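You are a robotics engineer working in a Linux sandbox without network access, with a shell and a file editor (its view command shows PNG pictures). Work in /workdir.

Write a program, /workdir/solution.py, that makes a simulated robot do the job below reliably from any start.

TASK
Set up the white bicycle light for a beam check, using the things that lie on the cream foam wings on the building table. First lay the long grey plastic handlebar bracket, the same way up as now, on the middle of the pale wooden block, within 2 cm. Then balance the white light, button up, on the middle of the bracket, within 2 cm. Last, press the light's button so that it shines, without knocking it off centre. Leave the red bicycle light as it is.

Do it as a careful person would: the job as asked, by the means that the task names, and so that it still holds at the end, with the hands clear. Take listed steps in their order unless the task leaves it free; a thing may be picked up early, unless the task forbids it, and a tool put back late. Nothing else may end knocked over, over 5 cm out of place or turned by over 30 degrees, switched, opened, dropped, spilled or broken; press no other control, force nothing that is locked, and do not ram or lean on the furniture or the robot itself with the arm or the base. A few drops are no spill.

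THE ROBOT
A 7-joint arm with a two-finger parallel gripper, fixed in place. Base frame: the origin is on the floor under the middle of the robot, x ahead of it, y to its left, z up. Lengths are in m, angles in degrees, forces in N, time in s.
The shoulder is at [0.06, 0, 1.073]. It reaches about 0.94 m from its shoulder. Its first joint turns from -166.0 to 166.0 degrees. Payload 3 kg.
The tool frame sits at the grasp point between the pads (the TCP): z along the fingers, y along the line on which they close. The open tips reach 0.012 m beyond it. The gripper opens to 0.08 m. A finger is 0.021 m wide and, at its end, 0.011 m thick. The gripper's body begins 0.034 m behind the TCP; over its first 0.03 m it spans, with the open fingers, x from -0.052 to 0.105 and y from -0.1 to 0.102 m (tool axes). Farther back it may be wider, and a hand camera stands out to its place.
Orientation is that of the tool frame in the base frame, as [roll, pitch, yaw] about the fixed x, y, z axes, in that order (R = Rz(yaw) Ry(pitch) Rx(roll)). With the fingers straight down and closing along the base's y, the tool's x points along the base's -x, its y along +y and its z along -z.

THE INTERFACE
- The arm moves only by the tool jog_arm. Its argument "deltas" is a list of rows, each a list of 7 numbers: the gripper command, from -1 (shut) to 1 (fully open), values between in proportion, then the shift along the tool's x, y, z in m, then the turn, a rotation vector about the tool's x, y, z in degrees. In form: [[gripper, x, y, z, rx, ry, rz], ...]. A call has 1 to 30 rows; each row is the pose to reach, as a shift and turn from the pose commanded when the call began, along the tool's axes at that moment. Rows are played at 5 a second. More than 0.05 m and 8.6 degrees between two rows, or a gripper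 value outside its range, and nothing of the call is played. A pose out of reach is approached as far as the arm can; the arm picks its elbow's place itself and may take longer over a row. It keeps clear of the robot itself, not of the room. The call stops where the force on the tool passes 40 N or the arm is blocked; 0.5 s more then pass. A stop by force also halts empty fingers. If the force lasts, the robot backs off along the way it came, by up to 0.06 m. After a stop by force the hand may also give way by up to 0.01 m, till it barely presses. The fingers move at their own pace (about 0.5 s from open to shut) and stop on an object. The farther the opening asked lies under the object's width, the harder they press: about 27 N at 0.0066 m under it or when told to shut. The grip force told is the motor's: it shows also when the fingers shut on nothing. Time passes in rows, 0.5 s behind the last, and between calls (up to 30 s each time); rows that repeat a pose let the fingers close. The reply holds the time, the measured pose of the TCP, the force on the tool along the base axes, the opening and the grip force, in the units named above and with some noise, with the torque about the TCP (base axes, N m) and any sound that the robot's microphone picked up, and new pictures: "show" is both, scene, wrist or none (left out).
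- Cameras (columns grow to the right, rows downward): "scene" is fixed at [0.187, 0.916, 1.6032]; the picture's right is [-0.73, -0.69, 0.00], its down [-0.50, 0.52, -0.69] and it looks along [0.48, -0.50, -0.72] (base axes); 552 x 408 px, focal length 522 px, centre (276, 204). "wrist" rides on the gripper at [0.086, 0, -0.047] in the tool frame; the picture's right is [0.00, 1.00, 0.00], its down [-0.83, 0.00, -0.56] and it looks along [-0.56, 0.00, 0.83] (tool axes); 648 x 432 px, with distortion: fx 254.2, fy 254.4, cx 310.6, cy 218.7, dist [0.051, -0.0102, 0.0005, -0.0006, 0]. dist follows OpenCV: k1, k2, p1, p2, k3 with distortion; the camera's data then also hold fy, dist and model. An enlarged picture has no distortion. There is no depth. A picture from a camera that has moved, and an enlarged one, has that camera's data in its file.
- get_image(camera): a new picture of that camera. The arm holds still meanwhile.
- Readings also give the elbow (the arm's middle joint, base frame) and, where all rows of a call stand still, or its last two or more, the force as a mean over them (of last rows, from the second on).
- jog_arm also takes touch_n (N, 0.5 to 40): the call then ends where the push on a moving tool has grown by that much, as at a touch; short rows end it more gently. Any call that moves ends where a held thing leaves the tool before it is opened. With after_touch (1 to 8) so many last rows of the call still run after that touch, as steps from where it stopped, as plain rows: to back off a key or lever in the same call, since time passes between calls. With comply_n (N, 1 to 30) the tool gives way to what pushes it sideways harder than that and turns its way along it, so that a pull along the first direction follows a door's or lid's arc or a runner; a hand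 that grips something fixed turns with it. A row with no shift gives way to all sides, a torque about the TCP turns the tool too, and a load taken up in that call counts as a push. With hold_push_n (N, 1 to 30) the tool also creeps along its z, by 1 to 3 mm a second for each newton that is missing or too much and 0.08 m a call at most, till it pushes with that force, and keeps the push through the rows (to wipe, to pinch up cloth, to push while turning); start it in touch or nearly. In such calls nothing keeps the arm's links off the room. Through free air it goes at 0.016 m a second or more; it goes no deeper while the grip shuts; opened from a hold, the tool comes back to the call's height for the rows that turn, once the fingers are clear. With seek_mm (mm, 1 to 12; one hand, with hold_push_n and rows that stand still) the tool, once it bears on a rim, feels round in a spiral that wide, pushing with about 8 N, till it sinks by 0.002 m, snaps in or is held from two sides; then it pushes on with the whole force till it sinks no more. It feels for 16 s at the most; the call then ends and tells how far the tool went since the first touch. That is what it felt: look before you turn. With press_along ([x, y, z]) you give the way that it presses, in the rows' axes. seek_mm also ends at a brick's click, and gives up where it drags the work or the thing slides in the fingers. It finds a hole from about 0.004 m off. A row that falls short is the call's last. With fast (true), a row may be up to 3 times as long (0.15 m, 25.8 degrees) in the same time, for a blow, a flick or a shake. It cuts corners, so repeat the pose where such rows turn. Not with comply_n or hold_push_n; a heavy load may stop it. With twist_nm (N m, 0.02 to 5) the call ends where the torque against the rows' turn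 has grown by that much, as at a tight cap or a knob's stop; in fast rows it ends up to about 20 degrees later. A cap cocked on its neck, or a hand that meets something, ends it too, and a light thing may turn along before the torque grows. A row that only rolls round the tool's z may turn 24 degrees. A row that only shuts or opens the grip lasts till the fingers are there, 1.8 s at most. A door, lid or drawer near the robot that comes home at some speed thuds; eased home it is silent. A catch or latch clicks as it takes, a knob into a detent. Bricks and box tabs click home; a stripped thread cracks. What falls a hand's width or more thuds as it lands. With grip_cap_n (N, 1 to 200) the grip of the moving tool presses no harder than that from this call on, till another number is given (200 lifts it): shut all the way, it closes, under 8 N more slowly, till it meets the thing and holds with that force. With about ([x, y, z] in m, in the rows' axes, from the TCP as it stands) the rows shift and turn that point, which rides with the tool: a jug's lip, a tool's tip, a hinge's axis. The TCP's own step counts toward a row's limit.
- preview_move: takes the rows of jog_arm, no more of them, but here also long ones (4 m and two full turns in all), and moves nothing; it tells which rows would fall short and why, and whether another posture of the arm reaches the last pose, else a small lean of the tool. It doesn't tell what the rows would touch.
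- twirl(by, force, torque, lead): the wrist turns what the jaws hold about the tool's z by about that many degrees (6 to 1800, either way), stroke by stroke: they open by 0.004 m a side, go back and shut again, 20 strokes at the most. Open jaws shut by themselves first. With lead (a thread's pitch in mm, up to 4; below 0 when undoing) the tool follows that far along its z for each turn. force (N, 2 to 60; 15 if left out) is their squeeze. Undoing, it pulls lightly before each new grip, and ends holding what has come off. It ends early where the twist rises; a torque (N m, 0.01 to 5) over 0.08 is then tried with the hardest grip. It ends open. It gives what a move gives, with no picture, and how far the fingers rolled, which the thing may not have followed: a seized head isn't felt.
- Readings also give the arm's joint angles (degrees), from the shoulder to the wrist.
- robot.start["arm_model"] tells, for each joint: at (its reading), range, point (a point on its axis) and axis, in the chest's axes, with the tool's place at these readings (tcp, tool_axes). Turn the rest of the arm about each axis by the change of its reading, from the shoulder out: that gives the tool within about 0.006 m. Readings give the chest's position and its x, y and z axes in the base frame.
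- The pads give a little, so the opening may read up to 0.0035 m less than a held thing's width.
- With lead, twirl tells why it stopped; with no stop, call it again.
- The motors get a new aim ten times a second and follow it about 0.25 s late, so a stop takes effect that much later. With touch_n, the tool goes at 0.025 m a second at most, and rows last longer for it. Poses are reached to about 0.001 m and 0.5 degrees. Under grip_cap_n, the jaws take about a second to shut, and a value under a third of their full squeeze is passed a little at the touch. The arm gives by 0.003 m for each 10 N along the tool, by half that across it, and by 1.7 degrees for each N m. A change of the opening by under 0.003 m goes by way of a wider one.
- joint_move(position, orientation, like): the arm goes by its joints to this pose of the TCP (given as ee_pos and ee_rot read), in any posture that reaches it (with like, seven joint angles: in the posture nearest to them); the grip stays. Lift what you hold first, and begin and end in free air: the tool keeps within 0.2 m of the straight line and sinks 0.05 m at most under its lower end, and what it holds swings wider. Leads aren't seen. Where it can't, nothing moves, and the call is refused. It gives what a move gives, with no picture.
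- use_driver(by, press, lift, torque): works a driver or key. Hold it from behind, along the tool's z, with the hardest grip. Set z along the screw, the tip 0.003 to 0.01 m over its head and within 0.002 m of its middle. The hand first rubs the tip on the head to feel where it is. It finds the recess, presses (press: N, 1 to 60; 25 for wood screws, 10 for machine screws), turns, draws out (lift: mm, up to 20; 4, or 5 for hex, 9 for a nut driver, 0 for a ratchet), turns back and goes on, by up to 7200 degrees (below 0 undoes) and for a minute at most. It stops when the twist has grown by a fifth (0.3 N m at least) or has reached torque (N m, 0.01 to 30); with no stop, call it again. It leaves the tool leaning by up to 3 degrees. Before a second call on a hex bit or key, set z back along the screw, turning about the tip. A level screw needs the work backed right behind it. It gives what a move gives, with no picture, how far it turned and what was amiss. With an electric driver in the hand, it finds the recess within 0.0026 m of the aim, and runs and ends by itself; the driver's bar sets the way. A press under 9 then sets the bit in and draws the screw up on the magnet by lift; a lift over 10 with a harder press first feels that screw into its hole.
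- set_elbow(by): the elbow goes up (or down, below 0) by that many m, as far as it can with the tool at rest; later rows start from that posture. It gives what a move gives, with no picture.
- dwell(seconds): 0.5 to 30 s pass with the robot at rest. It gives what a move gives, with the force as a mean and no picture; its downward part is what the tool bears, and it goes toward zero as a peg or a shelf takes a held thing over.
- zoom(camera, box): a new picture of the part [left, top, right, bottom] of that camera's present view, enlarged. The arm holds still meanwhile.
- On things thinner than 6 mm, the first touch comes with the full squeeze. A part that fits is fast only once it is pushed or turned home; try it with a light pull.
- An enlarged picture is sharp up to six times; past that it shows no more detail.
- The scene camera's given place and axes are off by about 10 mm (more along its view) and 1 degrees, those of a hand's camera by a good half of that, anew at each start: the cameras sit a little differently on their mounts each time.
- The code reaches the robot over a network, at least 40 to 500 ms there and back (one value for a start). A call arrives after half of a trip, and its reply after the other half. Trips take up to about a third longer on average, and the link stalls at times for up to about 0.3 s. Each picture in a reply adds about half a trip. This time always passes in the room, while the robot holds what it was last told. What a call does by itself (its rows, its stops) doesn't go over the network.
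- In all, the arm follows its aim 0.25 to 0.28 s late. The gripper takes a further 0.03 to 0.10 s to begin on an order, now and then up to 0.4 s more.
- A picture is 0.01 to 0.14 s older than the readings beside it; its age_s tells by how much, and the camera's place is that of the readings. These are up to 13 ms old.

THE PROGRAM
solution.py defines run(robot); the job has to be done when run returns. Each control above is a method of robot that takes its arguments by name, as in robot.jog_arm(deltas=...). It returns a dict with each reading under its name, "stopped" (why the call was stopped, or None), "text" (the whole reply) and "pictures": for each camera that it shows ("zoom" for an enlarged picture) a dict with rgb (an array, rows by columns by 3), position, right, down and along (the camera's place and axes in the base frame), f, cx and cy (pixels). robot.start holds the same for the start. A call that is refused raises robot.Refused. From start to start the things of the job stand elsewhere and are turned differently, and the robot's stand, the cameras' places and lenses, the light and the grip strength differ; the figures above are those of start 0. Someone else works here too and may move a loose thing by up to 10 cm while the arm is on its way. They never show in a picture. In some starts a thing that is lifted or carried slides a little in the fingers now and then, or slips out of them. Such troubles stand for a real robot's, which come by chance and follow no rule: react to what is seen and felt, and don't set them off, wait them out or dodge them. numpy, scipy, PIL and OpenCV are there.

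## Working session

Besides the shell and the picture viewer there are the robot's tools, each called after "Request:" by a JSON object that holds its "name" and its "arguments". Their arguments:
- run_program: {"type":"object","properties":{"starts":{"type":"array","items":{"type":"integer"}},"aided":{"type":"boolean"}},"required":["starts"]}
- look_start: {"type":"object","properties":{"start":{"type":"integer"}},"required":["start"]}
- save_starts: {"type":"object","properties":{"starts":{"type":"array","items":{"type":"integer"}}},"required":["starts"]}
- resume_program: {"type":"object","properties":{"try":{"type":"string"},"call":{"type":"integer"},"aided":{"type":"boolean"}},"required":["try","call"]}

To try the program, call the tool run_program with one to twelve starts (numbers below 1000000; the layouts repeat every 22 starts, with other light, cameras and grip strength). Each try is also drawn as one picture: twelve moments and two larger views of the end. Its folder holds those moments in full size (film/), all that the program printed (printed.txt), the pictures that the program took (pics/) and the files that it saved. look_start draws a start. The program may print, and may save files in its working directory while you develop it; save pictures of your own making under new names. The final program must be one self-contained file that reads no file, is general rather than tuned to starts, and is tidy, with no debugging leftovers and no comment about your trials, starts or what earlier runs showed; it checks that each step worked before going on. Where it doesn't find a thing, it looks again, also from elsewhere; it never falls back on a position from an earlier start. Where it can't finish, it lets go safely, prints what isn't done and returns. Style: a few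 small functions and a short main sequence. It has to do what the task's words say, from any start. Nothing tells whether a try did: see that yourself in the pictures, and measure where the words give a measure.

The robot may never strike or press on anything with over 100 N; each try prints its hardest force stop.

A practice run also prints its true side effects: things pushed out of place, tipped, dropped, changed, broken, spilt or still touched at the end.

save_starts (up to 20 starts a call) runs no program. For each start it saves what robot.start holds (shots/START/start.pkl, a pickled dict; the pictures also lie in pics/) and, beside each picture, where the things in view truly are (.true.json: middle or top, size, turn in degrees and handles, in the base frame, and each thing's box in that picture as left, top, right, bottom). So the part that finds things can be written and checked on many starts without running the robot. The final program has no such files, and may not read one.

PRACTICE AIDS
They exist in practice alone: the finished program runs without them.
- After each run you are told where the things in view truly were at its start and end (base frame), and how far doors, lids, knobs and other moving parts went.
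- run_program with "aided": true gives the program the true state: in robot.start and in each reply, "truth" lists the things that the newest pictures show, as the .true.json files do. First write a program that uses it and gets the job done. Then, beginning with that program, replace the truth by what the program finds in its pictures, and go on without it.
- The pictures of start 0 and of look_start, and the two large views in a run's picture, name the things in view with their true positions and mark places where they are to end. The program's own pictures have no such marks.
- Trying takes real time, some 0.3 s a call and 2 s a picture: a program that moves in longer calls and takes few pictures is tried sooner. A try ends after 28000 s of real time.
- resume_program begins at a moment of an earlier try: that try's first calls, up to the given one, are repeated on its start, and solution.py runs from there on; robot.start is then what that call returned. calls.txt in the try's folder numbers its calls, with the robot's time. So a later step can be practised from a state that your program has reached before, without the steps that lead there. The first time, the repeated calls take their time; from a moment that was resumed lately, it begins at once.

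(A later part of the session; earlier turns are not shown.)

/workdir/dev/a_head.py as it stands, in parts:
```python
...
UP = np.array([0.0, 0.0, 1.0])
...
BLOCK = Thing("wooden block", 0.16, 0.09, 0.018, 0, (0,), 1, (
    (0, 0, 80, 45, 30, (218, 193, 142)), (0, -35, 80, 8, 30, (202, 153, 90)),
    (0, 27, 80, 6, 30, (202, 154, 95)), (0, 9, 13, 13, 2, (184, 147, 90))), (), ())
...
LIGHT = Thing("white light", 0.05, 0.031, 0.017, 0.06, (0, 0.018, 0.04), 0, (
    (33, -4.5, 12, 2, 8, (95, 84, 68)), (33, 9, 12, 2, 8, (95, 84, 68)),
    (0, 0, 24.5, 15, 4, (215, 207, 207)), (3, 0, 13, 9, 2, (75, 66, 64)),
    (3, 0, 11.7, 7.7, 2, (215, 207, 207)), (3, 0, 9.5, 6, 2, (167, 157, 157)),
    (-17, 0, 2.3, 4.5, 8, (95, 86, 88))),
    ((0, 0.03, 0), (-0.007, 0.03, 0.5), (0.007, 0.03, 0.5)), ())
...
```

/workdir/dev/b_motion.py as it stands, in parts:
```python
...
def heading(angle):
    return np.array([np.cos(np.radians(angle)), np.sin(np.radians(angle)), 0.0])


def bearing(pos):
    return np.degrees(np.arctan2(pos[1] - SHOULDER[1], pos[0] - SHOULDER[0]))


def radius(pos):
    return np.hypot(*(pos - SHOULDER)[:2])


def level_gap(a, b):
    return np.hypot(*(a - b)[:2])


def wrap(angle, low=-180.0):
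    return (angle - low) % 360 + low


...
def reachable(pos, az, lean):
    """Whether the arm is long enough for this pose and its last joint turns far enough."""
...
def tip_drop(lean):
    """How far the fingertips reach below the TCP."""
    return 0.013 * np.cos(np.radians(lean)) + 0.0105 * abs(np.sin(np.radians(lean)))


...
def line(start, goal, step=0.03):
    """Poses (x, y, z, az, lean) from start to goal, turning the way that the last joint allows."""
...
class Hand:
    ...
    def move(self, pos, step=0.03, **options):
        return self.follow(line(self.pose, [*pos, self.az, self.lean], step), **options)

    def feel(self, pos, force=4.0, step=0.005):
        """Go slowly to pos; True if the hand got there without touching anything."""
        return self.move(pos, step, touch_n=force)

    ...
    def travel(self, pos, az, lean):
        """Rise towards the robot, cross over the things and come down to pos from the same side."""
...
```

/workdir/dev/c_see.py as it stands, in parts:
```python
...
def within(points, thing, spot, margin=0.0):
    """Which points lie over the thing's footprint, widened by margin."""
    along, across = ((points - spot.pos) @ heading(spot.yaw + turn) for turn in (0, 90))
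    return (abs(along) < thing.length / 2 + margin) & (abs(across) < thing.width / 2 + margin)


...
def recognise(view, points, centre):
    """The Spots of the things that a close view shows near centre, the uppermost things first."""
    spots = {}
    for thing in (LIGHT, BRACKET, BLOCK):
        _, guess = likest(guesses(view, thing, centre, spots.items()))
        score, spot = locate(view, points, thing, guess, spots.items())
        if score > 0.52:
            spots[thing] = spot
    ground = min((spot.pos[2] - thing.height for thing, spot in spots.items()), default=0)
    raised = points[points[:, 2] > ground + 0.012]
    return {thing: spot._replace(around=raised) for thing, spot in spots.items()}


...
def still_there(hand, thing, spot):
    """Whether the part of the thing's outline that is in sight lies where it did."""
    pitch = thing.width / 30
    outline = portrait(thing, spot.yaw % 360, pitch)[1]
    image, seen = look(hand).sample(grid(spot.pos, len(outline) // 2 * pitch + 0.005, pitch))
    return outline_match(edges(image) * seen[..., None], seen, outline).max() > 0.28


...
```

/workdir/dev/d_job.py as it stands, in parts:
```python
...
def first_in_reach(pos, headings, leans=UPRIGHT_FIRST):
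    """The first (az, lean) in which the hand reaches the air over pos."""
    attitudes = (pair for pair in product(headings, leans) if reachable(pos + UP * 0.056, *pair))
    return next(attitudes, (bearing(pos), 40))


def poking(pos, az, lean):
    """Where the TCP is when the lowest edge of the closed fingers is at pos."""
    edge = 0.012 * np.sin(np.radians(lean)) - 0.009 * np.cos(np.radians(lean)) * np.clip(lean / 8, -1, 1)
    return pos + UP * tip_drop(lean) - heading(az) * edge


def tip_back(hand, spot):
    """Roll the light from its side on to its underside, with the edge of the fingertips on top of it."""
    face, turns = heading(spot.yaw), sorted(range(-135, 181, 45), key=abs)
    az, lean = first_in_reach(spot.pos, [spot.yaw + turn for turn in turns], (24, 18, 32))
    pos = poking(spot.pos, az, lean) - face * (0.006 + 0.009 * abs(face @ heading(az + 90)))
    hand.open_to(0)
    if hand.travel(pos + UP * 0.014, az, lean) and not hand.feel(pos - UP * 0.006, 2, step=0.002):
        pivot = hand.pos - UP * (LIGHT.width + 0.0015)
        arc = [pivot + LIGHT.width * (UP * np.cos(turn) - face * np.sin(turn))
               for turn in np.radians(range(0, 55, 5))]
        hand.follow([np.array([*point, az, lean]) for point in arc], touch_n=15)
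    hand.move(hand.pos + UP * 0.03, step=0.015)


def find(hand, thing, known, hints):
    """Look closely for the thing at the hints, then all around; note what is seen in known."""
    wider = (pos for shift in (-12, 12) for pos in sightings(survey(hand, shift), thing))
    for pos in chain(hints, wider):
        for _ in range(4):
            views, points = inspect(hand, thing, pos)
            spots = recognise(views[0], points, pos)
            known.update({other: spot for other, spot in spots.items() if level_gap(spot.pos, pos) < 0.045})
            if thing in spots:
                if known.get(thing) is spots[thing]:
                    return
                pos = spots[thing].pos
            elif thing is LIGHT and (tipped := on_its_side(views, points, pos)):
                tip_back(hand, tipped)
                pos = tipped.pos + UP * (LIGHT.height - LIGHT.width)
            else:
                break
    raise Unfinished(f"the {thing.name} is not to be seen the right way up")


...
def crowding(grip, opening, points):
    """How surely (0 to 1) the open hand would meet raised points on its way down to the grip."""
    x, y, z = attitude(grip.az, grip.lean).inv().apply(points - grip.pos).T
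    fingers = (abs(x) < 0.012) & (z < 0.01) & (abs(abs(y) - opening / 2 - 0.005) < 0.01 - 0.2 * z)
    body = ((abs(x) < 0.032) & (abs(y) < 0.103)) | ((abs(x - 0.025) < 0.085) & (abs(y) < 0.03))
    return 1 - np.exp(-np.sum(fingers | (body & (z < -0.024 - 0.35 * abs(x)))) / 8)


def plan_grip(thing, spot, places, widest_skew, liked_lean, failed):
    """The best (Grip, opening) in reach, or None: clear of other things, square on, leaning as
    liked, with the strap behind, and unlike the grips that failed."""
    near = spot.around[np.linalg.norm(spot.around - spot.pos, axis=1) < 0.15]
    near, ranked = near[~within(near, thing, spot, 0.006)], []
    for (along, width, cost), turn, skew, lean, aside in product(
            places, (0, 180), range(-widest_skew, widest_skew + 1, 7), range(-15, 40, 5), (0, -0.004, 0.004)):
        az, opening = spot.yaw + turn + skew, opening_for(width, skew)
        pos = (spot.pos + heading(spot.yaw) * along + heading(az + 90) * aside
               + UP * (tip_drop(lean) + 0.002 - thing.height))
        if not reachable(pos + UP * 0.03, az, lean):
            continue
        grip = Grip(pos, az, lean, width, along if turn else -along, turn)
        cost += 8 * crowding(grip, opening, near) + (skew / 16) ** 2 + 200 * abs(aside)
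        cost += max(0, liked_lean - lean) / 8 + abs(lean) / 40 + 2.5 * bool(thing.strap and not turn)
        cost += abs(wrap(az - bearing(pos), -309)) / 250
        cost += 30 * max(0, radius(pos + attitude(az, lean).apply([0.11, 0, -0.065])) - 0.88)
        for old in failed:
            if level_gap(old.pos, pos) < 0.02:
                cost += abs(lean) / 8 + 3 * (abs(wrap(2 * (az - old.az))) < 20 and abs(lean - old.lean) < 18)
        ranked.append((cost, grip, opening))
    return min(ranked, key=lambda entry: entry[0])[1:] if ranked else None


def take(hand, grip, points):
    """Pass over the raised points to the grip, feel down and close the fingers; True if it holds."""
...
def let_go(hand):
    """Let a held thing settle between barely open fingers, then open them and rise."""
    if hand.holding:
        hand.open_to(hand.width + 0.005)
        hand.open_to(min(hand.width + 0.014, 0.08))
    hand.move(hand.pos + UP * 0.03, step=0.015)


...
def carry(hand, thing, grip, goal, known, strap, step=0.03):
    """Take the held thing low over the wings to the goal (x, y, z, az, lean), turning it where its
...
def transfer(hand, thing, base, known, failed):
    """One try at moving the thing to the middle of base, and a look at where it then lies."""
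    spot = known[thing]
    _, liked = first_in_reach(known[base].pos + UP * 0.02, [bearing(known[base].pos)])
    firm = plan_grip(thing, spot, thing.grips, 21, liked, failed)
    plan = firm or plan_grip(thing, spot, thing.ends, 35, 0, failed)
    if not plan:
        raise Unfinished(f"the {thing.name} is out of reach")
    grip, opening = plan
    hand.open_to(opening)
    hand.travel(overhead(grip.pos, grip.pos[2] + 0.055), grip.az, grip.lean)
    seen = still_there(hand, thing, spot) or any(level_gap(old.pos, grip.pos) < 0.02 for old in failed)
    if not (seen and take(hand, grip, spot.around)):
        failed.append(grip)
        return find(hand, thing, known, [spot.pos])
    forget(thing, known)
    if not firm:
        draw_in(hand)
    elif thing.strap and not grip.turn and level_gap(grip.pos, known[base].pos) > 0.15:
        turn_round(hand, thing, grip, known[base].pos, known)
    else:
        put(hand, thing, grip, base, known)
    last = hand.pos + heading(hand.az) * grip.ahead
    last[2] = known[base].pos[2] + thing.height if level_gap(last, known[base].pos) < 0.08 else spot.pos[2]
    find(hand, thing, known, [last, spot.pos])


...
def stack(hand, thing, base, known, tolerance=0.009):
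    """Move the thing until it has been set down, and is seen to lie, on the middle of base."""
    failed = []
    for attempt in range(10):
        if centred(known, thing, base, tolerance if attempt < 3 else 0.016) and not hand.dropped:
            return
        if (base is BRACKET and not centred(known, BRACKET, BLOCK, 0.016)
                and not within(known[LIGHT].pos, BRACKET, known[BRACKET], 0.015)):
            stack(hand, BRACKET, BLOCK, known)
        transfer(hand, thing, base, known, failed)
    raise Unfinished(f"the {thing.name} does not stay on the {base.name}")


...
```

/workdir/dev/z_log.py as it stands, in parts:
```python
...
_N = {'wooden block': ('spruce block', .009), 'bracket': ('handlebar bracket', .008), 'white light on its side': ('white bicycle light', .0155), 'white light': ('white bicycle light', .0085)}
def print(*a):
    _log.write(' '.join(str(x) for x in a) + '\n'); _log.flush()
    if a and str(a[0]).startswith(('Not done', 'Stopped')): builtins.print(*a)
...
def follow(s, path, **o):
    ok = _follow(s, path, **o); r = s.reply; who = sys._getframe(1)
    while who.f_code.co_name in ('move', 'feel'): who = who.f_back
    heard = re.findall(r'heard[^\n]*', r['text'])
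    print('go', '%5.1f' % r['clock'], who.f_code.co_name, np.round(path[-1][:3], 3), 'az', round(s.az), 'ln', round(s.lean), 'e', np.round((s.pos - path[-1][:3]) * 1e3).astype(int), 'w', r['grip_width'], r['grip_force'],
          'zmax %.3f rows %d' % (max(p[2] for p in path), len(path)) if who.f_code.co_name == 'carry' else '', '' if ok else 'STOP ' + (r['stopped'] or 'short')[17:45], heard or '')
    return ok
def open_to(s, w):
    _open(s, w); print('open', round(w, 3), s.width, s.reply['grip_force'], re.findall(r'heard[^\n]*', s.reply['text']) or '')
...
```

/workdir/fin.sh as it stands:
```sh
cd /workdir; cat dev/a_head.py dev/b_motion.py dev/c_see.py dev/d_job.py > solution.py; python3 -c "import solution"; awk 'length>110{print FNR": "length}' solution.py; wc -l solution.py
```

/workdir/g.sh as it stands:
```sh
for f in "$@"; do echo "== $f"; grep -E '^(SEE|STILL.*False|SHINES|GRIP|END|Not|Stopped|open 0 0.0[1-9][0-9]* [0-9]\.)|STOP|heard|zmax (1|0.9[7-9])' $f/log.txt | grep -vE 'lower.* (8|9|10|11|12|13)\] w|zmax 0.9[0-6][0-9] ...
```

```bash
cd /workdir; ls runs/038_start21 runs/038_start21/film; tail -20 runs/038_start21/printed.txt; ls runs/038_start21/pics | tail -12; cat dev/z_log.py
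```

```text
runs/038_start21:
calls.txt
data.pkl
film
film.png
log.txt
pics
printed.txt
solution.py

runs/038_start21/film:
00_0s.png
01_26s.png
02_68s.png
03_116s.png
04_140s.png
05_169s.png
06_227s.png
07_302s.png
08_373s.png
09_463s.png
10_575s.png
11_681s.png
Stopped: the white light does not stay on the bracket
Not done: the white light is not on the middle of the bracket.
Not done: the white light is not switched on.
397_wrist.json
397_wrist.png
399_wrist.json
399_wrist.png
404_wrist.json
404_wrist.png
412_wrist.json
412_wrist.png
414_wrist.json
414_wrist.png
416_wrist.json
416_wrist.png

import pickle, sys, re, builtins
_log = open('log.txt', 'w'); _T = {}; _tag = ['']
_N = {'wooden block': ('spruce block', .009), 'bracket': ('handlebar bracket', .008), 'white light on its side': ('white bicycle light', .0155), 'white light': ('white bicycle light', .0085)}
def print(*a):
    _log.write(' '.join(str(x) for x in a) + '\n'); _log.flush()
    if a and str(a[0]).startswith(('Not done', 'Stopped')): builtins.print(*a)
def _err(thing, spot):
    t = _T.get(_N[thing.name][0])
    if not t: return ''
    return 'err %s %d tilt %d' % (np.int32(np.round((spot.pos - t['centre'] - UP * _N[thing.name][1]) * 1e3)), wrap(spot.yaw - t['yaw']), t['tilt'])
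_follow, _open = Hand.follow, Hand.open_to
def follow(s, path, **o):
    ok = _follow(s, path, **o); r = s.reply; who = sys._getframe(1)
    while who.f_code.co_name in ('move', 'feel'): who = who.f_back
    heard = re.findall(r'heard[^\n]*', r['text'])
    print('go', '%5.1f' % r['clock'], who.f_code.co_name, np.round(path[-1][:3], 3), 'az', round(s.az), 'ln', round(s.lean), 'e', np.round((s.pos - path[-1][:3]) * 1e3).astype(int), 'w', r['grip_width'], r['grip_force'],
          'zmax %.3f rows %d' % (max(p[2] for p in path), len(path)) if who.f_code.co_name == 'carry' else '', '' if ok else 'STOP ' + (r['stopped'] or 'short')[17:45], heard or '')
    return ok
def open_to(s, w):
    _open(s, w); print('open', round(w, 3), s.width, s.reply['grip_force'], re.findall(r'heard[^\n]*', s.reply['text']) or '')
Hand.follow, Hand.open_to = follow, open_to
def look(hand):
    r = hand.robot.get_image(camera='wrist'); _T.clear(); _T.update({x['name']: x for x in r.get('truth', [])}); who = sys._getframe(1)
    while who.f_code.co_name in ('look_from', '<listcomp>'): who = who.f_back
    with open('data.pkl', 'ab') as f:
        pickle.dump(dict(tag=who.f_code.co_name, pic=r['pictures']['wrist'], truth=r.get('truth', []), ee_pos=hand.pos, ee_rot=hand.reply['ee_rot'], width=hand.width, holding=hand.holding, mount=hand.mount, clock=hand.reply['clock']), f)
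    return View(hand, r['pictures']['wrist'])
def _wrap(name, after):
    f = globals()[name]
    def g(*a):
        out = f(*a); after(out, *a); return out
    globals()[name] = g
_S = []
_wrap('locate', lambda out, v, p, t, *a: _S.append((t, *out)))
def _flush(*a):
    print('SEE', ' | '.join('%s %d %s %d %s' % (t.name[:5] if t not in TIPPED.values() else 'tipped', sc * 100, sp.pos.round(3), sp.yaw, _err(t, sp)) if sc > 0.52 else '(%s %d)' % (t.name[:5], sc * 100) for t, sc, sp in _S if sc > 0.42)); _S.clear()
_wrap('recognise', _flush); _wrap('on_its_side', lambda out, *a: (print('SEE side', out and (out.pos.round(3), out.yaw, _err(TIPPED[1], out)), sorted(int(s[1] * 100) for s in _S)[-4:]), _S.clear()))
_wrap('sightings', lambda out, v, t: print('SIGHT', t.name, *[p[:2].round(3) for p in out]))
_O = [0]
_wrap('outline_match', lambda out, *a: _O.__setitem__(0, out))
_wrap('still_there', lambda out, h, t, s: print('STILL', t.name, out, '%.2f' % _O[0].max(), _err(t, s)))
_P = [np.zeros(30)]
_wrap('glow', lambda out, h, s: (print('SHINES', '%.2f' % np.max(out - maximum_filter1d(_P[0], 11))), _P.__setitem__(0, out)))
_wrap('plan_grip', lambda out, t, s, pl, sk, lk, f: print('GRIP', out and '%s az %d skew %d turn %d lean %d ahead %.3f crowd %.2f' % (out[0].pos.round(3), out[0].az, wrap(out[0].az - s.yaw - out[0].turn), out[0].turn, out[0].lean, out[0].ahead, crowding(*out, s.around[~within(s.around, t, s, 0.006)].tolist() or [[0, 0, 0]])), 'liked', lk))

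_View = View
class View(_View):
    def __init__(s, hand, picture):
        _View.__init__(s, hand, picture)
        if sys._getframe(1).f_code.co_name == 'glow':
            with open('zoom.pkl', 'ab') as f: pickle.dump(picture, f)
```

View /workdir/runs/038_start21/pics/412_wrist.png

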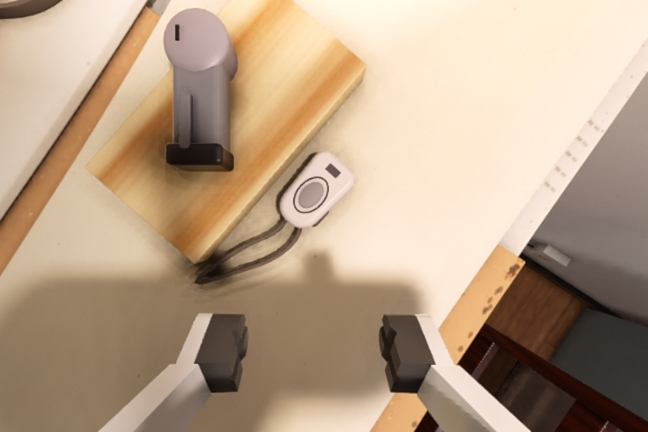

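View /workdir/runs/038_start21/film.png

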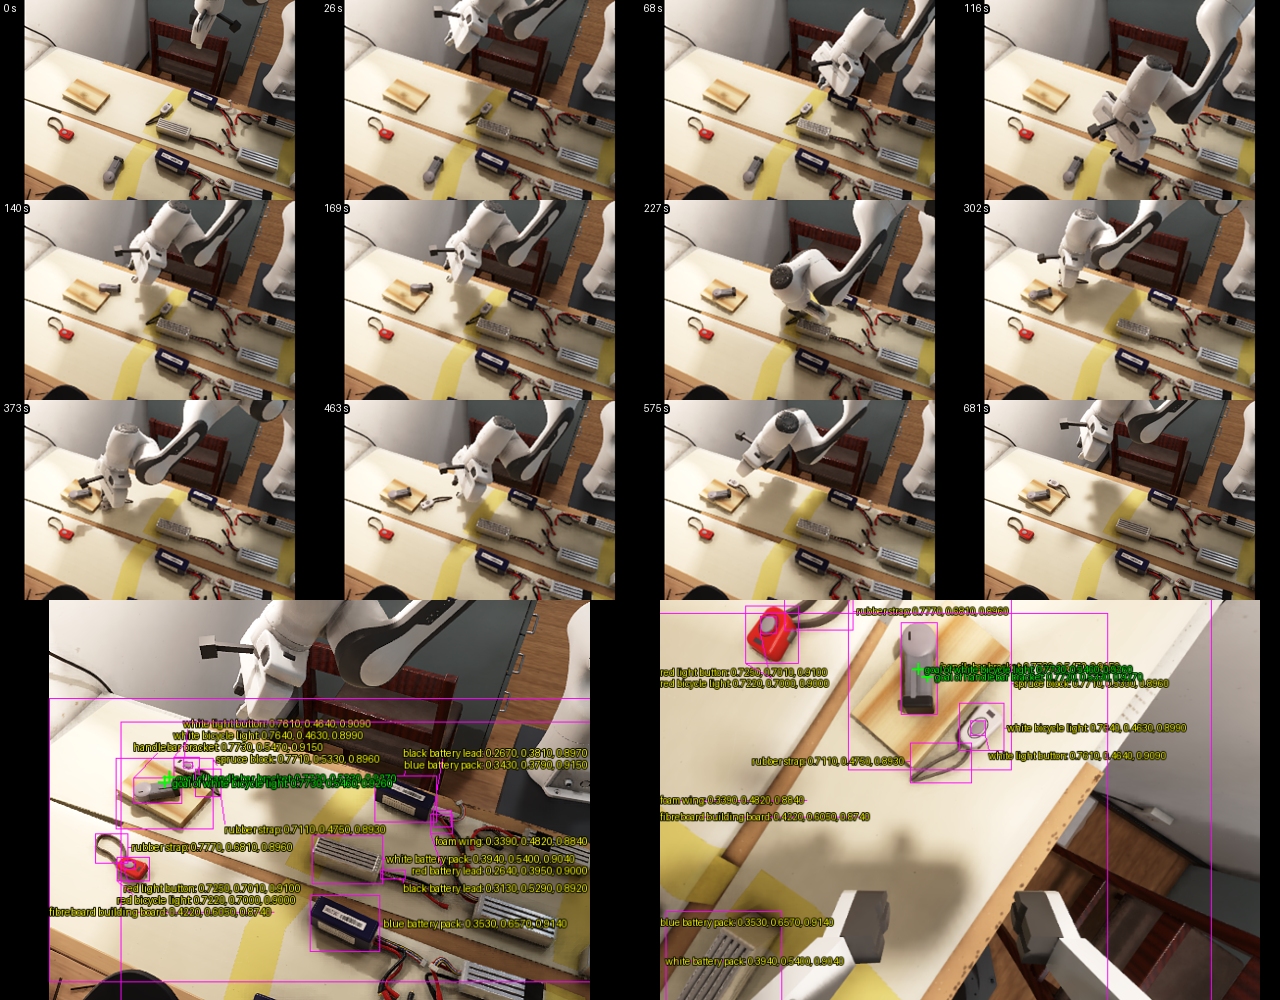

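```bash
cd /workdir; rm -rf dev_bak4; cp -r dev dev_bak4 2>/dev/null; python3 - <<'E'
p='dev/d_job.py'; s=open(p).read()
old=s[s.index('def tip_back'):s.index('def find(')]
new='''def bear_on(hand, point, az, lean):
    """Feel down with the lowest edge of the closed fingers; True if it rests on something at point."""
    pos = poking(point, az, lean)
    hand.open_to(0)
    return hand.travel(pos + UP * 0.014, az, lean) and not hand.feel(pos - UP * 0.006, 2, step=0.002)


def tip_back(hand, spot):
    """Roll the light from its side on to its underside, with the edge of the fingertips on top of it."""
    face, turns = heading(spot.yaw), sorted(range(-135, 181, 45), key=abs)
    az, lean = first_in_reach(spot.pos, [spot.yaw + turn for turn in turns], (24, 18, 32))
    if bear_on(hand, spot.pos - face * (0.006 + 0.009 * abs(face @ heading(az + 90))), az, lean):
        pivot = hand.pos - UP * (LIGHT.width + 0.0015)
        arc = [pivot + LIGHT.width * (UP * np.cos(turn) - face * np.sin(turn))
               for turn in np.radians(range(0, 55, 5))]
        hand.follow([np.array([*point, az, lean]) for point in arc], touch_n=15)
    hand.move(hand.pos + UP * 0.03, step=0.015)


def slide_clear(hand, thing, spot):
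    """Draw a hemmed-in thing to its freer side, with the edge of the fingertips on its front part."""
    others = spot.around[~within(spot.around, thing, spot, 0.006)]
    shift = min((heading(spot.yaw + turn) * 0.03 for turn in (90, -90)),
                key=lambda shift: within(others - shift, thing, spot, 0.02).sum())
    az, lean = first_in_reach(spot.pos, [spot.yaw + turn for turn in (180, 0, 150, 210, 30, -30)], (18, 24, 32))
    if bear_on(hand, spot.pos - heading(spot.yaw) * 0.016, az, lean):
        hand.follow([hand.pose] * 3 + line(hand.pose, hand.pose + [*shift, 0, 0], 0.003), hold_push_n=3)
    hand.move(hand.pos + UP * 0.03, step=0.015)


'''
s=s.replace(old,new)
old='''    seen = still_there(hand, thing, spot) or any(level_gap(old.pos, grip.pos) < 0.02 for old in failed)
    if not (seen and take(hand, grip, spot.around)):
        failed.append(grip)
        return find(hand, thing, known, [spot.pos])
'''
new='''    failures = sum(level_gap(old.pos, grip.pos) < 0.02 for old in failed)
    if not ((failures or still_there(hand, thing, spot)) and take(hand, grip, spot.around)):
        failed.append(grip)
        if failures >= 2 or (failures and crowding(grip, opening, spot.around) > 0.9):
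            slide_clear(hand, thing, spot)
        return find(hand, thing, known, [spot.pos])
'''
assert old in s
s=s.replace(old,new).replace('for attempt in range(10):','for attempt in range(12):')
open(p,'w').write(s)
E
cat > dev/x7.py <<'E'

_put = put; _left = {}
def put(hand, thing, grip, base, known):
    if _left.setdefault(thing, 1):
        _left[thing] -= 1
        b = known[BLOCK]
        rng = np.random.default_rng(int(hand.reply['clock'] * 10))
        opts = []
        for side in (90, -90):
            for t in (0, 180):
                for lean in sorted(range(-10, 41, 2), key=lambda l: abs(l - grip.lean)):
                    az = b.yaw + t
                    pos = b.pos + heading(b.yaw + side) * (0.045 + thing.width / 2 + 0.004) - heading(az) * grip.ahead + UP * (tip_drop(lean) + 0.003)
                    if reachable(pos + UP * 0.04, az, lean):
                        opts.append((radius(pos) + abs(lean - grip.lean) * 0.01 + abs(wrap(az - bearing(pos))) * 1e-4, pos, az, lean)); break
        _, pos, az, lean = min(opts, key=lambda o: o[0])
        if carry(hand, thing, grip, [*pos, az, lean], known, thing.strap):
            hand.feel(pos - UP * 0.005, 2)
            let_go(hand); hand.dropped = True
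        t = {x['name']: x for x in hand.robot.get_image(camera='scene')['truth'] + hand.robot.get_image(camera='wrist')['truth']}.get(_N[thing.name][0])
        print('END drop', thing.name, t and (t['centre'], t['yaw'], 'TILT', t['tilt']))
        return
    return _put(hand, thing, grip, base, known)
_slide = slide_clear
def slide_clear(hand, thing, spot):
    f = lambda: {x['name']: x for x in hand.robot.get_image(camera='scene')['truth'] + hand.robot.get_image(camera='wrist')['truth']}.get(_N[thing.name][0])
    t = f(); print('END before slide', thing.name, t and (t['centre'], t['yaw'], 'TILT', t['tilt']))
    _slide(hand, thing, spot)
    t = f(); print('END after slide', thing.name, t and (t['centre'], t['yaw'], 'TILT', t['tilt']))
E
cat dev/a_head.py dev/b_motion.py dev/c_see.py dev/d_job.py dev/z_log.py dev/x7.py > solution.py; python3 -c "import ast;ast.parse(open('solution.py').read())"
```

```text
(no output)
```

```bash
cd /workdir; python3 - <<'E'
p='dev/c_see.py'; s=open(p).read()
old='''    return {thing: spot._replace(around=raised) for thing, spot in spots.items()}
'''
new='''    return {thing: spot._replace(around=raised[~within(raised, thing, spot, 0.006)])
            for thing, spot in spots.items()}
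'''
assert old in s
open(p,'w').write(s.replace(old,new))
p='dev/d_job.py'; s=open(p).read()
old='''    near = spot.around[np.linalg.norm(spot.around - spot.pos, axis=1) < 0.15]
    near, ranked = near[~within(near, thing, spot, 0.006)], []
'''
new='''    near, ranked = spot.around[np.linalg.norm(spot.around - spot.pos, axis=1) < 0.15], []
'''
assert old in s
s=s.replace(old,new)
old=s[s.index('    others = spot.around'):s.index('    if bear_on(hand, spot.pos - heading(spot.yaw) * 0.016')]
new='''    shift = min((heading(spot.yaw + turn) * 0.03 for turn in (90, -90)),
                key=lambda shift: within(spot.around - shift, thing, spot, 0.02).sum())
    headings = [spot.yaw + turn for turn in (180, 0, 150, 210, 30, -30)]
    az, lean = first_in_reach(spot.pos, headings, (18, 24, 32))
'''
s=s.replace(old,new)
open(p,'w').write(s)
E
cat dev/a_head.py dev/b_motion.py dev/c_see.py dev/d_job.py dev/z_log.py dev/x7.py > solution.py; python3 -c "import ast;ast.parse(open('solution.py').read())"
```

```text
(no output)
```

Request:
{"name": "run_program", "arguments": {"starts": [21,2,5], "aided": true}}

```text
start 21: the program ran to its end; ended at 530 s after 283 calls; force stops 0; side effects: none; picture: runs/039_start21/film.png
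truly, at the start (base frame, m): handlebar bracket middle [0.511, 0.749, 0.9], turned -90.0 degrees; spruce block middle [0.759, 0.523, 0.897], turned -6.0 degrees; white bicycle light middle [0.454, 0.463, 0.898], turned 75.0 degrees; white light button middle [0.454, 0.467, 0.908], slid to -0.0 (shut 0.0, open 0.001); blue battery pack middle [0.343, 0.379, 0.915], turned -96.0 degrees; balance lead middle [0.252, 0.374, 0.911], turned to -0.1 degrees (shut -80.0, open 80.0); black battery lead middle [0.267, 0.381, 0.898], turned to -0.3 degrees (shut -70.0, open 70.0); red battery lead middle [0.264, 0.395, 0.9], turned to -0.5 degrees (shut -70.0, open 70.0); foam wing middle [0.339, 0.482, 0.884], turned -90.0 degrees; black battery lead middle [0.229, 0.416, 0.902], turned to 0.0 degrees (shut -80.0, open 80.0); red battery lead middle [0.199, 0.414, 0.925], turned to -0.0 degrees (shut -80.0, open 80.0); black battery lead middle [0.183, 0.407, 0.913], turned to -0.0 degrees (shut -80.0, open 80.0); red battery lead middle [0.219, 0.438, 0.894], turned to 0.0 degrees (shut -80.0, open 80.0); balance lead middle [0.168, 0.381, 0.905], turned to -0.1 degrees (shut -80.0, open 80.0); black battery lead middle [0.159, 0.38, 0.915], turned to -0.2 degrees (shut -70.0, open 70.0); red battery lead middle [0.155, 0.389, 0.922], turned to -0.3 degrees (shut -70.0, open 70.0)
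truly, at the end (base frame, m): handlebar bracket middle [0.758, 0.527, 0.916], turned -149.0 degrees; spruce block middle [0.761, 0.532, 0.896], turned -6.0 degrees; white bicycle light middle [0.758, 0.528, 0.935], turned -151.0 degrees; white light button middle [0.755, 0.527, 0.945], slid to -0.0 (shut 0.0, open 0.001); rubber strap middle [0.708, 0.505, 0.932], turned to -1.7 degrees (shut -85.0, open 85.0); foam wing middle [0.339, 0.482, 0.884], turned -90.0 degrees; white battery pack middle [0.394, 0.54, 0.904], turned -88.0 degrees; red light button middle [0.725, 0.701, 0.91], slid to -0.0 (shut 0.0, open 0.001); red bicycle light middle [0.722, 0.7, 0.9], turned 0.0 degrees; blue battery pack middle [0.343, 0.379, 0.915], turned -96.0 degrees; rubber strap middle [0.777, 0.681, 0.896], turned to 0.2 degrees (shut -85.0, open 85.0); fibreboard building board middle [0.422, 0.605, 0.874], turned -90.0 degrees; black battery lead middle [0.313, 0.529, 0.892], turned to -0.5 degrees (shut -70.0, open 70.0); blue battery pack middle [0.353, 0.657, 0.914], turned -94.0 degrees; balance lead middle [0.277, 0.535, 0.898], turned to -2.9 degrees (shut -80.0, open 80.0); red battery lead middle [0.264, 0.395, 0.9], turned to -0.6 degrees (shut -70.0, open 70.0)
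truly, parts that move: white light button slides from 0 (shut) to 1 (open) mm: -0 at the start, -0 to -0 on the way, -0 at the end; balance lead turns from -80 (shut) to 80 (open) degrees: -0.1 at the start, -0.6 to -0.1 on the way, -0.6 at the end; black battery lead turns from -70 (shut) to 70 (open) degrees: -0.3 at the start, -1.3 to -0.3 on the way, -1.3 at the end; red battery lead turns from -70 (shut) to 70 (open) degrees: -0.5 at the start, -0.6 to -0.5 on the way, -0.6 at the end; black battery lead turns from -80 (shut) to 80 (open) degrees: 0 at the start, 0 to 0 on the way, 0 at the end; red battery lead turns from -80 (shut) to 80 (open) degrees: -0 at the start, -0 to -0 on the way, -0 at the end; black battery lead turns from -80 (shut) to 80 (open) degrees: -0 at the start, -0 to -0 on the way, -0 at the end; red battery lead turns from -80 (shut) to 80 (open) degrees: 0 at the start, 0 to 0 on the way, 0 at the end

start 2: the program ran to its end; ended at 323 s after 165 calls; force stops 0; side effects: light bracket tipped; light bracket on the floor; picture: runs/039_start2/film.png
truly, at the start (base frame, m): handlebar bracket middle [0.454, 0.7, 0.902], turned -90.0 degrees; spruce block middle [0.779, 0.436, 0.901], turned -176.0 degrees; white bicycle light middle [0.451, 0.473, 0.898], turned -146.0 degrees; white light button middle [0.448, 0.472, 0.908], slid to -0.0 (shut 0.0, open 0.001); blue battery pack middle [0.293, 0.379, 0.915], turned -96.0 degrees; rubber strap middle [0.403, 0.446, 0.894], turned to 0.2 degrees (shut -85.0, open 85.0); balance lead middle [0.202, 0.374, 0.911], turned to -0.1 degrees (shut -80.0, open 80.0); foam wing middle [0.289, 0.482, 0.884], turned -90.0 degrees; red battery lead middle [0.214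, 0.395, 0.9], turned to -0.5 degrees (shut -70.0, open 70.0); black battery lead middle [0.179, 0.416, 0.902], turned to 0.0 degrees (shut -80.0, open 80.0); red battery lead middle [0.149, 0.414, 0.925], turned to -0.0 degrees (shut -80.0, open 80.0)
truly, at the end (base frame, m): spruce block middle [0.78, 0.447, 0.9], turned -176.0 degrees; white bicycle light middle [0.451, 0.473, 0.898], turned -146.0 degrees; white light button middle [0.448, 0.472, 0.908], slid to -0.0 (shut 0.0, open 0.001); rubber strap middle [0.403, 0.446, 0.894], turned to 0.2 degrees (shut -85.0, open 85.0); white battery pack middle [0.344, 0.539, 0.904], turned -88.0 degrees; red light button middle [0.675, 0.7, 0.91], slid to -0.0 (shut 0.0, open 0.001); red bicycle light middle [0.672, 0.7, 0.9], turned 0.0 degrees; foam wing middle [0.289, 0.482, 0.884], turned -90.0 degrees; rubber strap middle [0.727, 0.681, 0.896], turned to 0.2 degrees (shut -85.0, open 85.0); fibreboard building board middle [0.373, 0.605, 0.874], turned -90.0 degrees; blue battery pack middle [0.303, 0.657, 0.914], turned -94.0 degrees; blue battery pack middle [0.293, 0.379, 0.915], turned -96.0 degrees; foam wing middle [0.285, 0.738, 0.883], turned -90.0 degrees; balance lead middle [0.227, 0.535, 0.9], turned to -1.4 degrees (shut -80.0, open 80.0); black battery lead middle [0.208, 0.525, 0.89], turned to 0.0 degrees (shut -80.0, open 80.0); black battery lead middle [0.225, 0.658, 0.899], turned to -0.2 degrees (shut -70.0, open 70.0)
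truly, parts that move: white light button slides from 0 (shut) to 1 (open) mm: -0 at the start, -0 to -0 on the way, -0 at the end; rubber strap turns from -85 (shut) to 85 (open) degrees: 0.2 at the start, 0.2 to 0.2 on the way, 0.2 at the end; balance lead turns from -80 (shut) to 80 (open) degrees: -0.1 at the start, -1.4 to -0.1 on the way, -1.4 at the end; red battery lead turns from -70 (shut) to 70 (open) degrees: -0.5 at the start, -0.6 to -0.5 on the way, -0.6 at the end; black battery lead turns from -80 (shut) to 80 (open) degrees: 0 at the start, 0 to 0 on the way, 0 at the end; red battery lead turns from -80 (shut) to 80 (open) degrees: -0 at the start, -0 to -0 on the way, -0 at the end; balance lead turns from -80 (shut) to 80 (open) degrees: -0.9 at the start, -1.4 to -0.9 on the way, -1.4 at the end; black battery lead turns from -80 (shut) to 80 (open) degrees: 0 at the start, 0 to 0 on the way, 0 at the end
Stopped: the bracket is out of reach
Not done: the bracket is not on the middle of the wooden block.
Not done: the white light is not on the middle of the bracket.
Not done: the white light is not switched on.

start 5: the program ran to its end; ended at 409 s after 259 calls; force stops 0; side effects: none; picture: runs/039_start5/film.png
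truly, at the start (base frame, m): handlebar bracket middle [0.491, 0.633, 0.903], turned -90.0 degrees; spruce block middle [0.64, 0.41, 0.9], turned 0.0 degrees; white bicycle light middle [0.523, 0.338, 0.902], turned 97.0 degrees; white light button middle [0.522, 0.342, 0.912], slid to -0.0 (shut 0.0, open 0.001); white battery pack middle [0.344, 0.49, 0.904], turned -88.0 degrees; red battery lead middle [0.259, 0.484, 0.893], turned to -0.6 degrees (shut -70.0, open 70.0); black battery lead middle [0.263, 0.479, 0.892], turned to -0.4 degrees (shut -70.0, open 70.0); balance lead middle [0.227, 0.485, 0.9], turned to -0.9 degrees (shut -80.0, open 80.0); foam wing middle [0.289, 0.432, 0.884], turned -90.0 degrees; blue battery pack middle [0.293, 0.329, 0.915], turned -96.0 degrees; blue battery pack middle [0.303, 0.607, 0.914], turned -94.0 degrees; black battery lead middle [0.208, 0.475, 0.89], turned to 0.0 degrees (shut -80.0, open 80.0); red battery lead middle [0.198, 0.493, 0.89], turned to 0.0 degrees (shut -80.0, open 80.0); black battery lead middle [0.172, 0.439, 0.903], turned to 0.0 degrees (shut -80.0, open 80.0); fibreboard building board middle [0.372, 0.555, 0.874], turned -90.0 degrees; balance lead middle [0.15, 0.482, 0.914], turned to -0.0 degrees (shut -80.0, open 80.0)
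truly, at the end (base frame, m): handlebar bracket middle [0.634, 0.413, 0.919], turned -150.0 degrees; spruce block middle [0.634, 0.411, 0.899], turned -1.0 degrees; white bicycle light middle [0.645, 0.415, 0.938], turned -150.0 degrees; white light button middle [0.642, 0.414, 0.948], slid to -0.0 (shut 0.0, open 0.001); rubber strap middle [0.595, 0.392, 0.935], turned to -2.6 degrees (shut -85.0, open 85.0); foam wing middle [0.289, 0.431, 0.884], turned -90.0 degrees; white battery pack middle [0.344, 0.489, 0.904], turned -88.0 degrees; blue battery pack middle [0.293, 0.329, 0.915], turned -96.0 degrees; red light button middle [0.675, 0.651, 0.91], slid to -0.0 (shut 0.0, open 0.001); red bicycle light middle [0.672, 0.65, 0.9], turned 0.0 degrees; fibreboard building board middle [0.373, 0.555, 0.874], turned -90.0 degrees; rubber strap middle [0.727, 0.631, 0.896], turned to 0.2 degrees (shut -85.0, open 85.0); blue battery pack middle [0.303, 0.607, 0.914], turned -94.0 degrees; balance lead middle [0.227, 0.485, 0.898], turned to -2.9 degrees (shut -80.0, open 80.0); red battery lead middle [0.214, 0.345, 0.899], turned to -0.6 degrees (shut -70.0, open 70.0); balance lead middle [0.202, 0.324, 0.91], turned to -1.3 degrees (shut -80.0, open 80.0)
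truly, parts that move: white light button slides from 0 (shut) to 1 (open) mm: -0 at the start, -0 to -0 on the way, -0 at the end; red battery lead turns from -70 (shut) to 70 (open) degrees: -0.6 at the start, -1 to -0.6 on the way, -1 at the end; black battery lead turns from -70 (shut) to 70 (open) degrees: -0.4 at the start, -0.4 to -0.4 on the way, -0.4 at the end; balance lead turns from -80 (shut) to 80 (open) degrees: -0.9 at the start, -1.4 to -0.9 on the way, -1.4 at the end; black battery lead turns from -80 (shut) to 80 (open) degrees: 0 at the start, 0 to 0 on the way, 0 at the end; red battery lead turns from -80 (shut) to 80 (open) degrees: 0 at the start, 0 to 0 on the way, 0 at the end; black battery lead turns from -80 (shut) to 80 (open) degrees: 0 at the start, 0 to 0 on the way, 0 at the end; balance lead turns from -80 (shut) to 80 (open) degrees: -0 at the start, -0 to -0 on the way, -0 at the end
```

```bash
cd /workdir; sh g.sh runs/039*
```

```text
== runs/039_start2
SEE woode 72 [0 3 0] -2;SEE white 91 [0 2 0] 0;SEE brack 84 [1 2 0] 0
GRIP [.455 .695 .909] az 436 skew -14 turn 180 lean 20 liked 14;take [.455 .695 .909] az 76 ln 20 e [0 0 17] w .0457 .0 TOUCH ;SEE brack 76 [0 1 -1] 2;SEE brack 83 [1 1 -1] 0
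GRIP [.506 .716 .908] az 436 skew -14 turn 180 lean 35 liked 14;put [.774 .372 .925] az 2 ln 34 e [0 1 3] w .027 37.1 TOUCH ;END drop bracket ([.777, .373, .906], -177.0, 'TILT', 3);SEE brack 85 [1 2 -2] -1 | woode 85 [.782 .446 .908] 184 err [2 0 -2] 0
GRIP [.771 .375 .91 ] az 362 skew 0 turn 180 lean 15 crowd .98 liked 14;take [.771 .375 .91 ] az 2 ln 15 e [1 -1 15] w .046 .0 TOUCH ;SEE brack 84 [0 2 -2] -1 | woode 85 [.782 .446 .91 ] 184 err [2 -1 1] 0
GRIP [.77 .375 .91 ] az 348 skew -14 turn 180 lean 10 crowd .96 liked 14;take [.77 .375 .91 ] az -12 ln 10 e [0 1 16] w .046 .2 TOUCH ;END before slide bracket ([.777, .373, .906], -177.0, 'TILT', 3);bear_on [.798 .376 .922] az 2 ln 18 e [0 2 9] w .0 24.9 TOUCH ;slide_clear [.8 .347 .96 ] az 2 ln 18 e [0 1 -2] w .0 24.9 ['heard: thud'];END after slide bracket ([.837, .328, .017], 50.0, 'TILT', 146);SEE woode 87 [2 0 -1] 0;SEE brack 55 [.723 .686 .892] 158
GRIP None liked 14
GRIP None liked 0;Stopped: the bracket is out of reach;Not done: the bracket is not on the middle of the wooden block.;Not done: the white light is not on the middle of the bracket.;Not done: the white light is not switched on.;
== runs/039_start21
SEE (brack 45) | woode 77 [.76 .526 .906] 352 err [1 3 0] -2;SEE white 83 [-1 3 0] 3;SEE brack 84 [0 2 0] 0
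GRIP [.511 .744 .908] az 436 skew -14 turn 180 lean 30 liked 24;END drop bracket ([.751, .459, .902], 172.0, 'TILT', 3);SEE brack 84 [-1 2 0] 0 | woode 84 [.761 .533 .906] 352 err [0 3 1] -2
GRIP [.743 .462 .909] az 352 skew 0 turn 180 lean 25 crowd 1.00 liked 24;take [.743 .462 .909] az -8 ln 25 e [0 -2 13] w .046 .0 TOUCH ;SEE brack 84 [-1 2 0] -2 | woode 80 [.761 .532 .906] 352 err [0 2 1] -2
GRIP [.774 .457 .91 ] az 350 skew 0 turn 180 lean 35 crowd 1.00 liked 24;take [.774 .457 .91 ] az -10 ln 35 e [1 0 14] w .0541 .0 TOUCH ;SEE brack 84 [-1 2 0] 0 | woode 80 [.761 .532 .906] 352 err [0 1 1] -2
GRIP [.743 .462 .908] az 338 skew -14 turn 180 lean 15 crowd .99 liked 24;take [.743 .462 .908] az -22 ln 15 e [1 0 14] w .0462 .1 TOUCH ;END before slide bracket ([.751, .459, .902], 172.0, 'TILT', 3);bear_on [.771 .458 .92 ] az -8 ln 18 e [0 2 7] w .0001 26.9 TOUCH ;END after slide bracket ([.746, .429, .903], 171.0, 'TILT', 3);SEE brack 84 [0 2 -1] -1 | woode 81 [.762 .534 .906] 352 err [0 2 1] -2
GRIP [.739 .432 .909] az 350 skew 0 turn 180 lean 25 liked 24;SEE brack 88 [-1 2 2] 0 | woode 76 [.763 .535 .904] 354 err [1 3 -1] 0
GRIP [.453 .466 .907] az 258 skew 0 turn 180 lean 25 liked 26;carry [.757 .471 .996] az -6 ln 24 e [-2 -2 0] w .0287 36.0 zmax .996 rows 14 ;put [.757 .471 .918] az -6 ln 24 e [-1 -1 60] w .0287 35.6 TOUCH ;END drop white light ([.77, .437, .906], -153.0, 'TILT', 87);SEE brack 87 [-1 1 0] 0 | woode 77 [.761 .533 .906] 354 err [0 1 1] 0;SEE side (array([.768, .439, .918]), 296, 'err [-2 2 -3] 89 tilt 87') [80, 80, 90, 90];bear_on [.765 .449 .928] az -19 ln 24 e [2 1 6] w .0 28.1 TOUCH ;SEE brack 65 [-1 -1 2] -2 | woode 70 [.76 .529 .904] 172 err [-1 -3 -1] 178;SEE side (array([.767, .44 , .92 ]), 296, 'err [-3 1 -1] 90 tilt 87') [81, 84, 84, 85];bear_on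 [.765 .45 .93 ] az -19 ln 24 e [0 0 4] w .0 27.5 TOUCH ;SEE white 89 [0 2 0] 0 | brack 70 [.76 .529 .923] 210 err [-1 1 -1] -2 | woode 72 [.759 .528 .904] 172 err [-2 -4 -1] 178
GRIP [.766 .445 .91 ] az 375 skew 7 turn 180 lean 30 liked 26;SEE white 80 [0 2 1] 1 | woode 59 [.761 .536 .904] 354 err [0 4 -1] 0;SHINES -.03;click'];SHINES .03;SEE white 84 [0 3 1] 1 | woode 58 [.76 .537 .906] 354 err [-1 5 1] 0;SHINES .00;click, click'];SHINES .60;SEE white 83 [0 2 1] 1 | woode 58 [.761 .536 .906] 354 err [0 4 1] 0;
== runs/039_start5
SEE woode 81 [1 1 -3] -2;SEE white 80 [-1 0 0] 1;SEE brack 82 [-1 0 1] 0
GRIP [.49 .626 .908] az 270 skew 0 turn 0 lean 0 liked 0;put [.632 .345 .917] az 178 ln 0 e [1 1 6] w .0272 36.4 TOUCH ;END drop bracket ([.64, .346, .905], 178.0, 'TILT', 3);SEE brack 85 [0 -1 -1] 0 | woode 86 [.64 .416 .908] -2 err [0 0 0] -2
GRIP [.633 .346 .908] az 358 skew 0 turn 180 lean 0 crowd 1.00 liked 0;take [.633 .346 .908] az -2 ln 0 e [0 0 14] w .0463 .0 TOUCH ;SEE brack 84 [-2 -1 -1] 0 | woode 86 [.64 .417 .908] -2 err [0 0 0] -2
GRIP [.632 .346 .908] az 372 skew 14 turn 180 lean 0 crowd 1.00 liked 0;take [.632 .346 .908] az 12 ln 0 e [1 1 14] w .0463 .0 TOUCH ;END before slide bracket ([.641, .346, .905], 178.0, 'TILT', 3);bear_on [.66 .345 .922] az -2 ln 18 e [-1 2 8] w .0 24.6 TOUCH ;END after slide bracket ([.64, .317, .906], 177.0, 'TILT', 1);SEE brack 75 [-1 -1 -6] 1 | woode 86 [.641 .417 .908] -2 err [0 0 0] -2
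GRIP [.632 .316 .904] az 358 skew 0 turn 180 lean 0 liked 0;take [.632 .316 .904] az -2 ln 0 e [0 0 2] w .0457 .1 TOUCH ;SEE white 58 [-1 0 0] -1 | brack 88 [.642 .412 .928] 210 err [-2 -1 1] -1 | woode 80 [.644 .411 .908] 0 err [-1 0 0] -1
GRIP [.522 .338 .908] az 278 skew 0 turn 180 lean 0 liked 0;carry [.644 .347 1. ] az 0 ln 0 e [1 1 -1] w .0291 36.7 zmax 1.000 rows 20 ;put [.644 .347 .919] az 0 ln 0 e [1 0 62] w .0291 36.9 TOUCH ;END drop white light ([.662, .346, .902], -180.0, 'TILT', 3);SEE white 86 [-1 0 0] 0 | brack 86 [.632 .411 .928] 210 err [-1 -1 1] 0 | woode 80 [.633 .411 .91 ] -2 err [0 1 2] -1
GRIP [.661 .346 .908] az 360 skew 0 turn 180 lean 0 crowd 1.00 liked 0;take [.661 .346 .908] az 0 ln 0 e [-1 -1 15] w .0478 .0 TOUCH ;SEE white 88 [-1 0 0] 0 | brack 76 [.632 .41 .928] 208 err [-1 -2 1] -2 | woode 73 [.635 .409 .91 ] -2 err [1 -1 2] -1
GRIP [.661 .346 .908] az 374 skew 14 turn 180 lean 0 crowd 1.00 liked 0;take [.661 .346 .908] az 14 ln 0 e [0 2 15] w .0478 .1 TOUCH ;END before slide white light ([.662, .346, .902], -180.0, 'TILT', 3);bear_on [.682 .346 .92 ] az 0 ln 18 e [2 -1 6] w .0 28.8 TOUCH ;END after slide white light ([.662, .318, .904], 179.0, 'TILT', 0);SEE white 78 [-1 -1 0] -1 | brack 76 [.632 .41 .928] 210 err [-1 -2 1] 0 | woode 83 [.634 .409 .908] -2 err [0 -2 0] -1
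GRIP [.661 .317 .91 ] az 358 skew 0 turn 180 lean 0 liked 0;SEE white 92 [0 0 0] 0 | woode 69 [.635 .412 .908] -2 err [1 2 0] -1;SHINES -.00;click'];SHINES .43;SEE white 91 [-1 0 0] 0 | woode 71 [.634 .412 .906] -2 err [0 1 -2] -1;
```

```bash
cd /workdir; grep -n -A12 'before slide' runs/039_start2/log.txt; ls runs/039_start2/pics | head -60 | tr '\n' ' '; tail -n +60 runs/039_start2/calls.txt | head -40 | cut -c1-150
```

```text
81:END before slide bracket ([0.777, 0.373, 0.906], -177.0, 'TILT', 3)
82-open 0 0.0 24.9 
83-go 235.6 travel [0.73  0.354 1.   ] az -12 ln 10 e [-1 -1  0] w 0.0 25.2   
84-go 238.7 travel [0.798 0.376 0.942] az 2 ln 18 e [ 0 -2 -2] w 0.0 24.5   
85-go 241.1 bear_on [0.798 0.376 0.922] az 2 ln 18 e [0 2 9] w 0.0 24.9  STOP  the force on the tool chang 
86-go 245.0 slide_clear [0.799 0.348 0.931] az 2 ln 18 e [0 0 0] w 0.0 24.3   
87-go 246.7 slide_clear [0.8   0.347 0.96 ] az 2 ln 18 e [ 0  1 -2] w 0.0 24.9   ['heard: thud']
88-END after slide bracket ([0.837, 0.328, 0.017], 50.0, 'TILT', 146)
89-go 249.3 travel [0.763 0.331 1.   ] az 2 ln 18 e [-1 -2 -1] w 0.0 25.0   
90-go 252.5 travel [0.724 0.347 0.996] az 28 ln 34 e [-1  1  1] w 0.0 24.8   
91-go 254.5 inspect [0.691 0.297 0.997] az 28 ln 34 e [-1 -1 -1] w 0.0 25.1   
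92-go 256.7 inspect [0.663 0.351 0.997] az 28 ln 34 e [0 0 1] w 0.0 25.1   
93-SEE woode 87 [0.782 0.447 0.908] 184 err [ 2  0 -1] 0 tilt 3
000_scene.json 000_scene.png 000_wrist.json 000_wrist.png 005_wrist.json 005_wrist.png 009_wrist.json 009_wrist.png 014_wrist.json 014_wrist.png 017_wrist.json 017_wrist.png 021_wrist.json 021_wrist.png 025_wrist.json 025_wrist.png 028_wrist.json 028_wrist.png 034_wrist.json 034_wrist.png 037_wrist.json 037_wrist.png 039_wrist.json 039_wrist.png 043_wrist.json 043_wrist.png 045_wrist.json 045_wrist.png 048_wrist.json 048_wrist.png 050_wrist.json 050_wrist.png 055_wrist.json 055_wrist.png 058_wrist.json 058_wrist.png 060_wrist.json 060_wrist.png 065_wrist.json 065_wrist.png 074_wrist.json 074_wrist.png 076_wrist.json 076_wrist.png 078_wrist.json 078_wrist.png 083_wrist.json 083_wrist.png 085_wrist.json 085_wrist.png 088_wrist.json 088_wrist.png 093_wrist.json 093_wrist.png 103_scene.json 103_scene.png 104_wrist.json 104_wrist.png 108_wrist.json 108_wrist.png 60 134.4 s jog_arm
61 134.8 s get_image
62 136.4 s jog_arm
63 136.8 s get_image
64 142.3 s joint_move
65 143.6 s jog_arm
66 146.1 s jog_arm
67 146.4 s get_image
68 148.2 s jog_arm
69 148.5 s get_image
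70 150.2 s jog_arm
71 150.5 s get_image
72 155.9 s jog_arm
73 157.8 s joint_move
74 159.2 s jog_arm
75 159.7 s get_image
76 163.3 s jog_arm
77 165.7 s jog_arm
78 167.3 s jog_arm
79 171.6 s jog_arm
80 173.5 s jog_arm
81 175.0 s jog_arm
82 176.4 s jog_arm
83 178.1 s jog_arm
84 178.5 s get_image
85 179.0 s get_image
86 180.8 s jog_arm
87 182.9 s joint_move
88 184.1 s jog_arm
89 184.4 s get_image
90 186.3 s jog_arm
91 186.6 s get_image
92 188.4 s jog_arm
93 188.8 s get_image
94 194.7 s jog_arm
95 196.7 s joint_move
96 198.1 s jog_arm
97 198.5 s get_image
98 202.2 s jog_arm
99 204.1 s jog_arm
```

```bash
cd /workdir; ls runs/039_start2/pics/*wrist.png | sed 's/.*\///' | tr '\n' ' '; python3 - <<'E'
from PIL import Image
import glob
fs=sorted(glob.glob('runs/039_start2/pics/*wrist.png'))
sel=[f for f in fs if 104<=int(f.split('/')[-1][:3])<=150]
print(sel)
sel=[sel[i] for i in (1,5,8,9)]
m=Image.new('RGB',(1296,864))
for i,f in enumerate(sel): m.paste(Image.open(f),(648*(i%2),432*(i//2)))
m.save('v/m.png')
E
```

```text
000_wrist.png 005_wrist.png 009_wrist.png 014_wrist.png 017_wrist.png 021_wrist.png 025_wrist.png 028_wrist.png 034_wrist.png 037_wrist.png 039_wrist.png 043_wrist.png 045_wrist.png 048_wrist.png 050_wrist.png 055_wrist.png 058_wrist.png 060_wrist.png 065_wrist.png 074_wrist.png 076_wrist.png 078_wrist.png 083_wrist.png 085_wrist.png 088_wrist.png 093_wrist.png 104_wrist.png 108_wrist.png 110_wrist.png 113_wrist.png 117_wrist.png 125_wrist.png 127_wrist.png 130_wrist.png 139_wrist.png 149_wrist.png 153_wrist.png 155_wrist.png 157_wrist.png 163_wrist.png 166_wrist.png 170_wrist.png 173_wrist.png 176_wrist.png 179_wrist.png 183_wrist.png 188_wrist.png 190_wrist.png 192_wrist.png ['runs/039_start2/pics/104_wrist.png', 'runs/039_start2/pics/108_wrist.png', 'runs/039_start2/pics/110_wrist.png',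 'runs/039_start2/pics/113_wrist.png', 'runs/039_start2/pics/117_wrist.png', 'runs/039_start2/pics/125_wrist.png', 'runs/039_start2/pics/127_wrist.png', 'runs/039_start2/pics/130_wrist.png', 'runs/039_start2/pics/139_wrist.png', 'runs/039_start2/pics/149_wrist.png']
```

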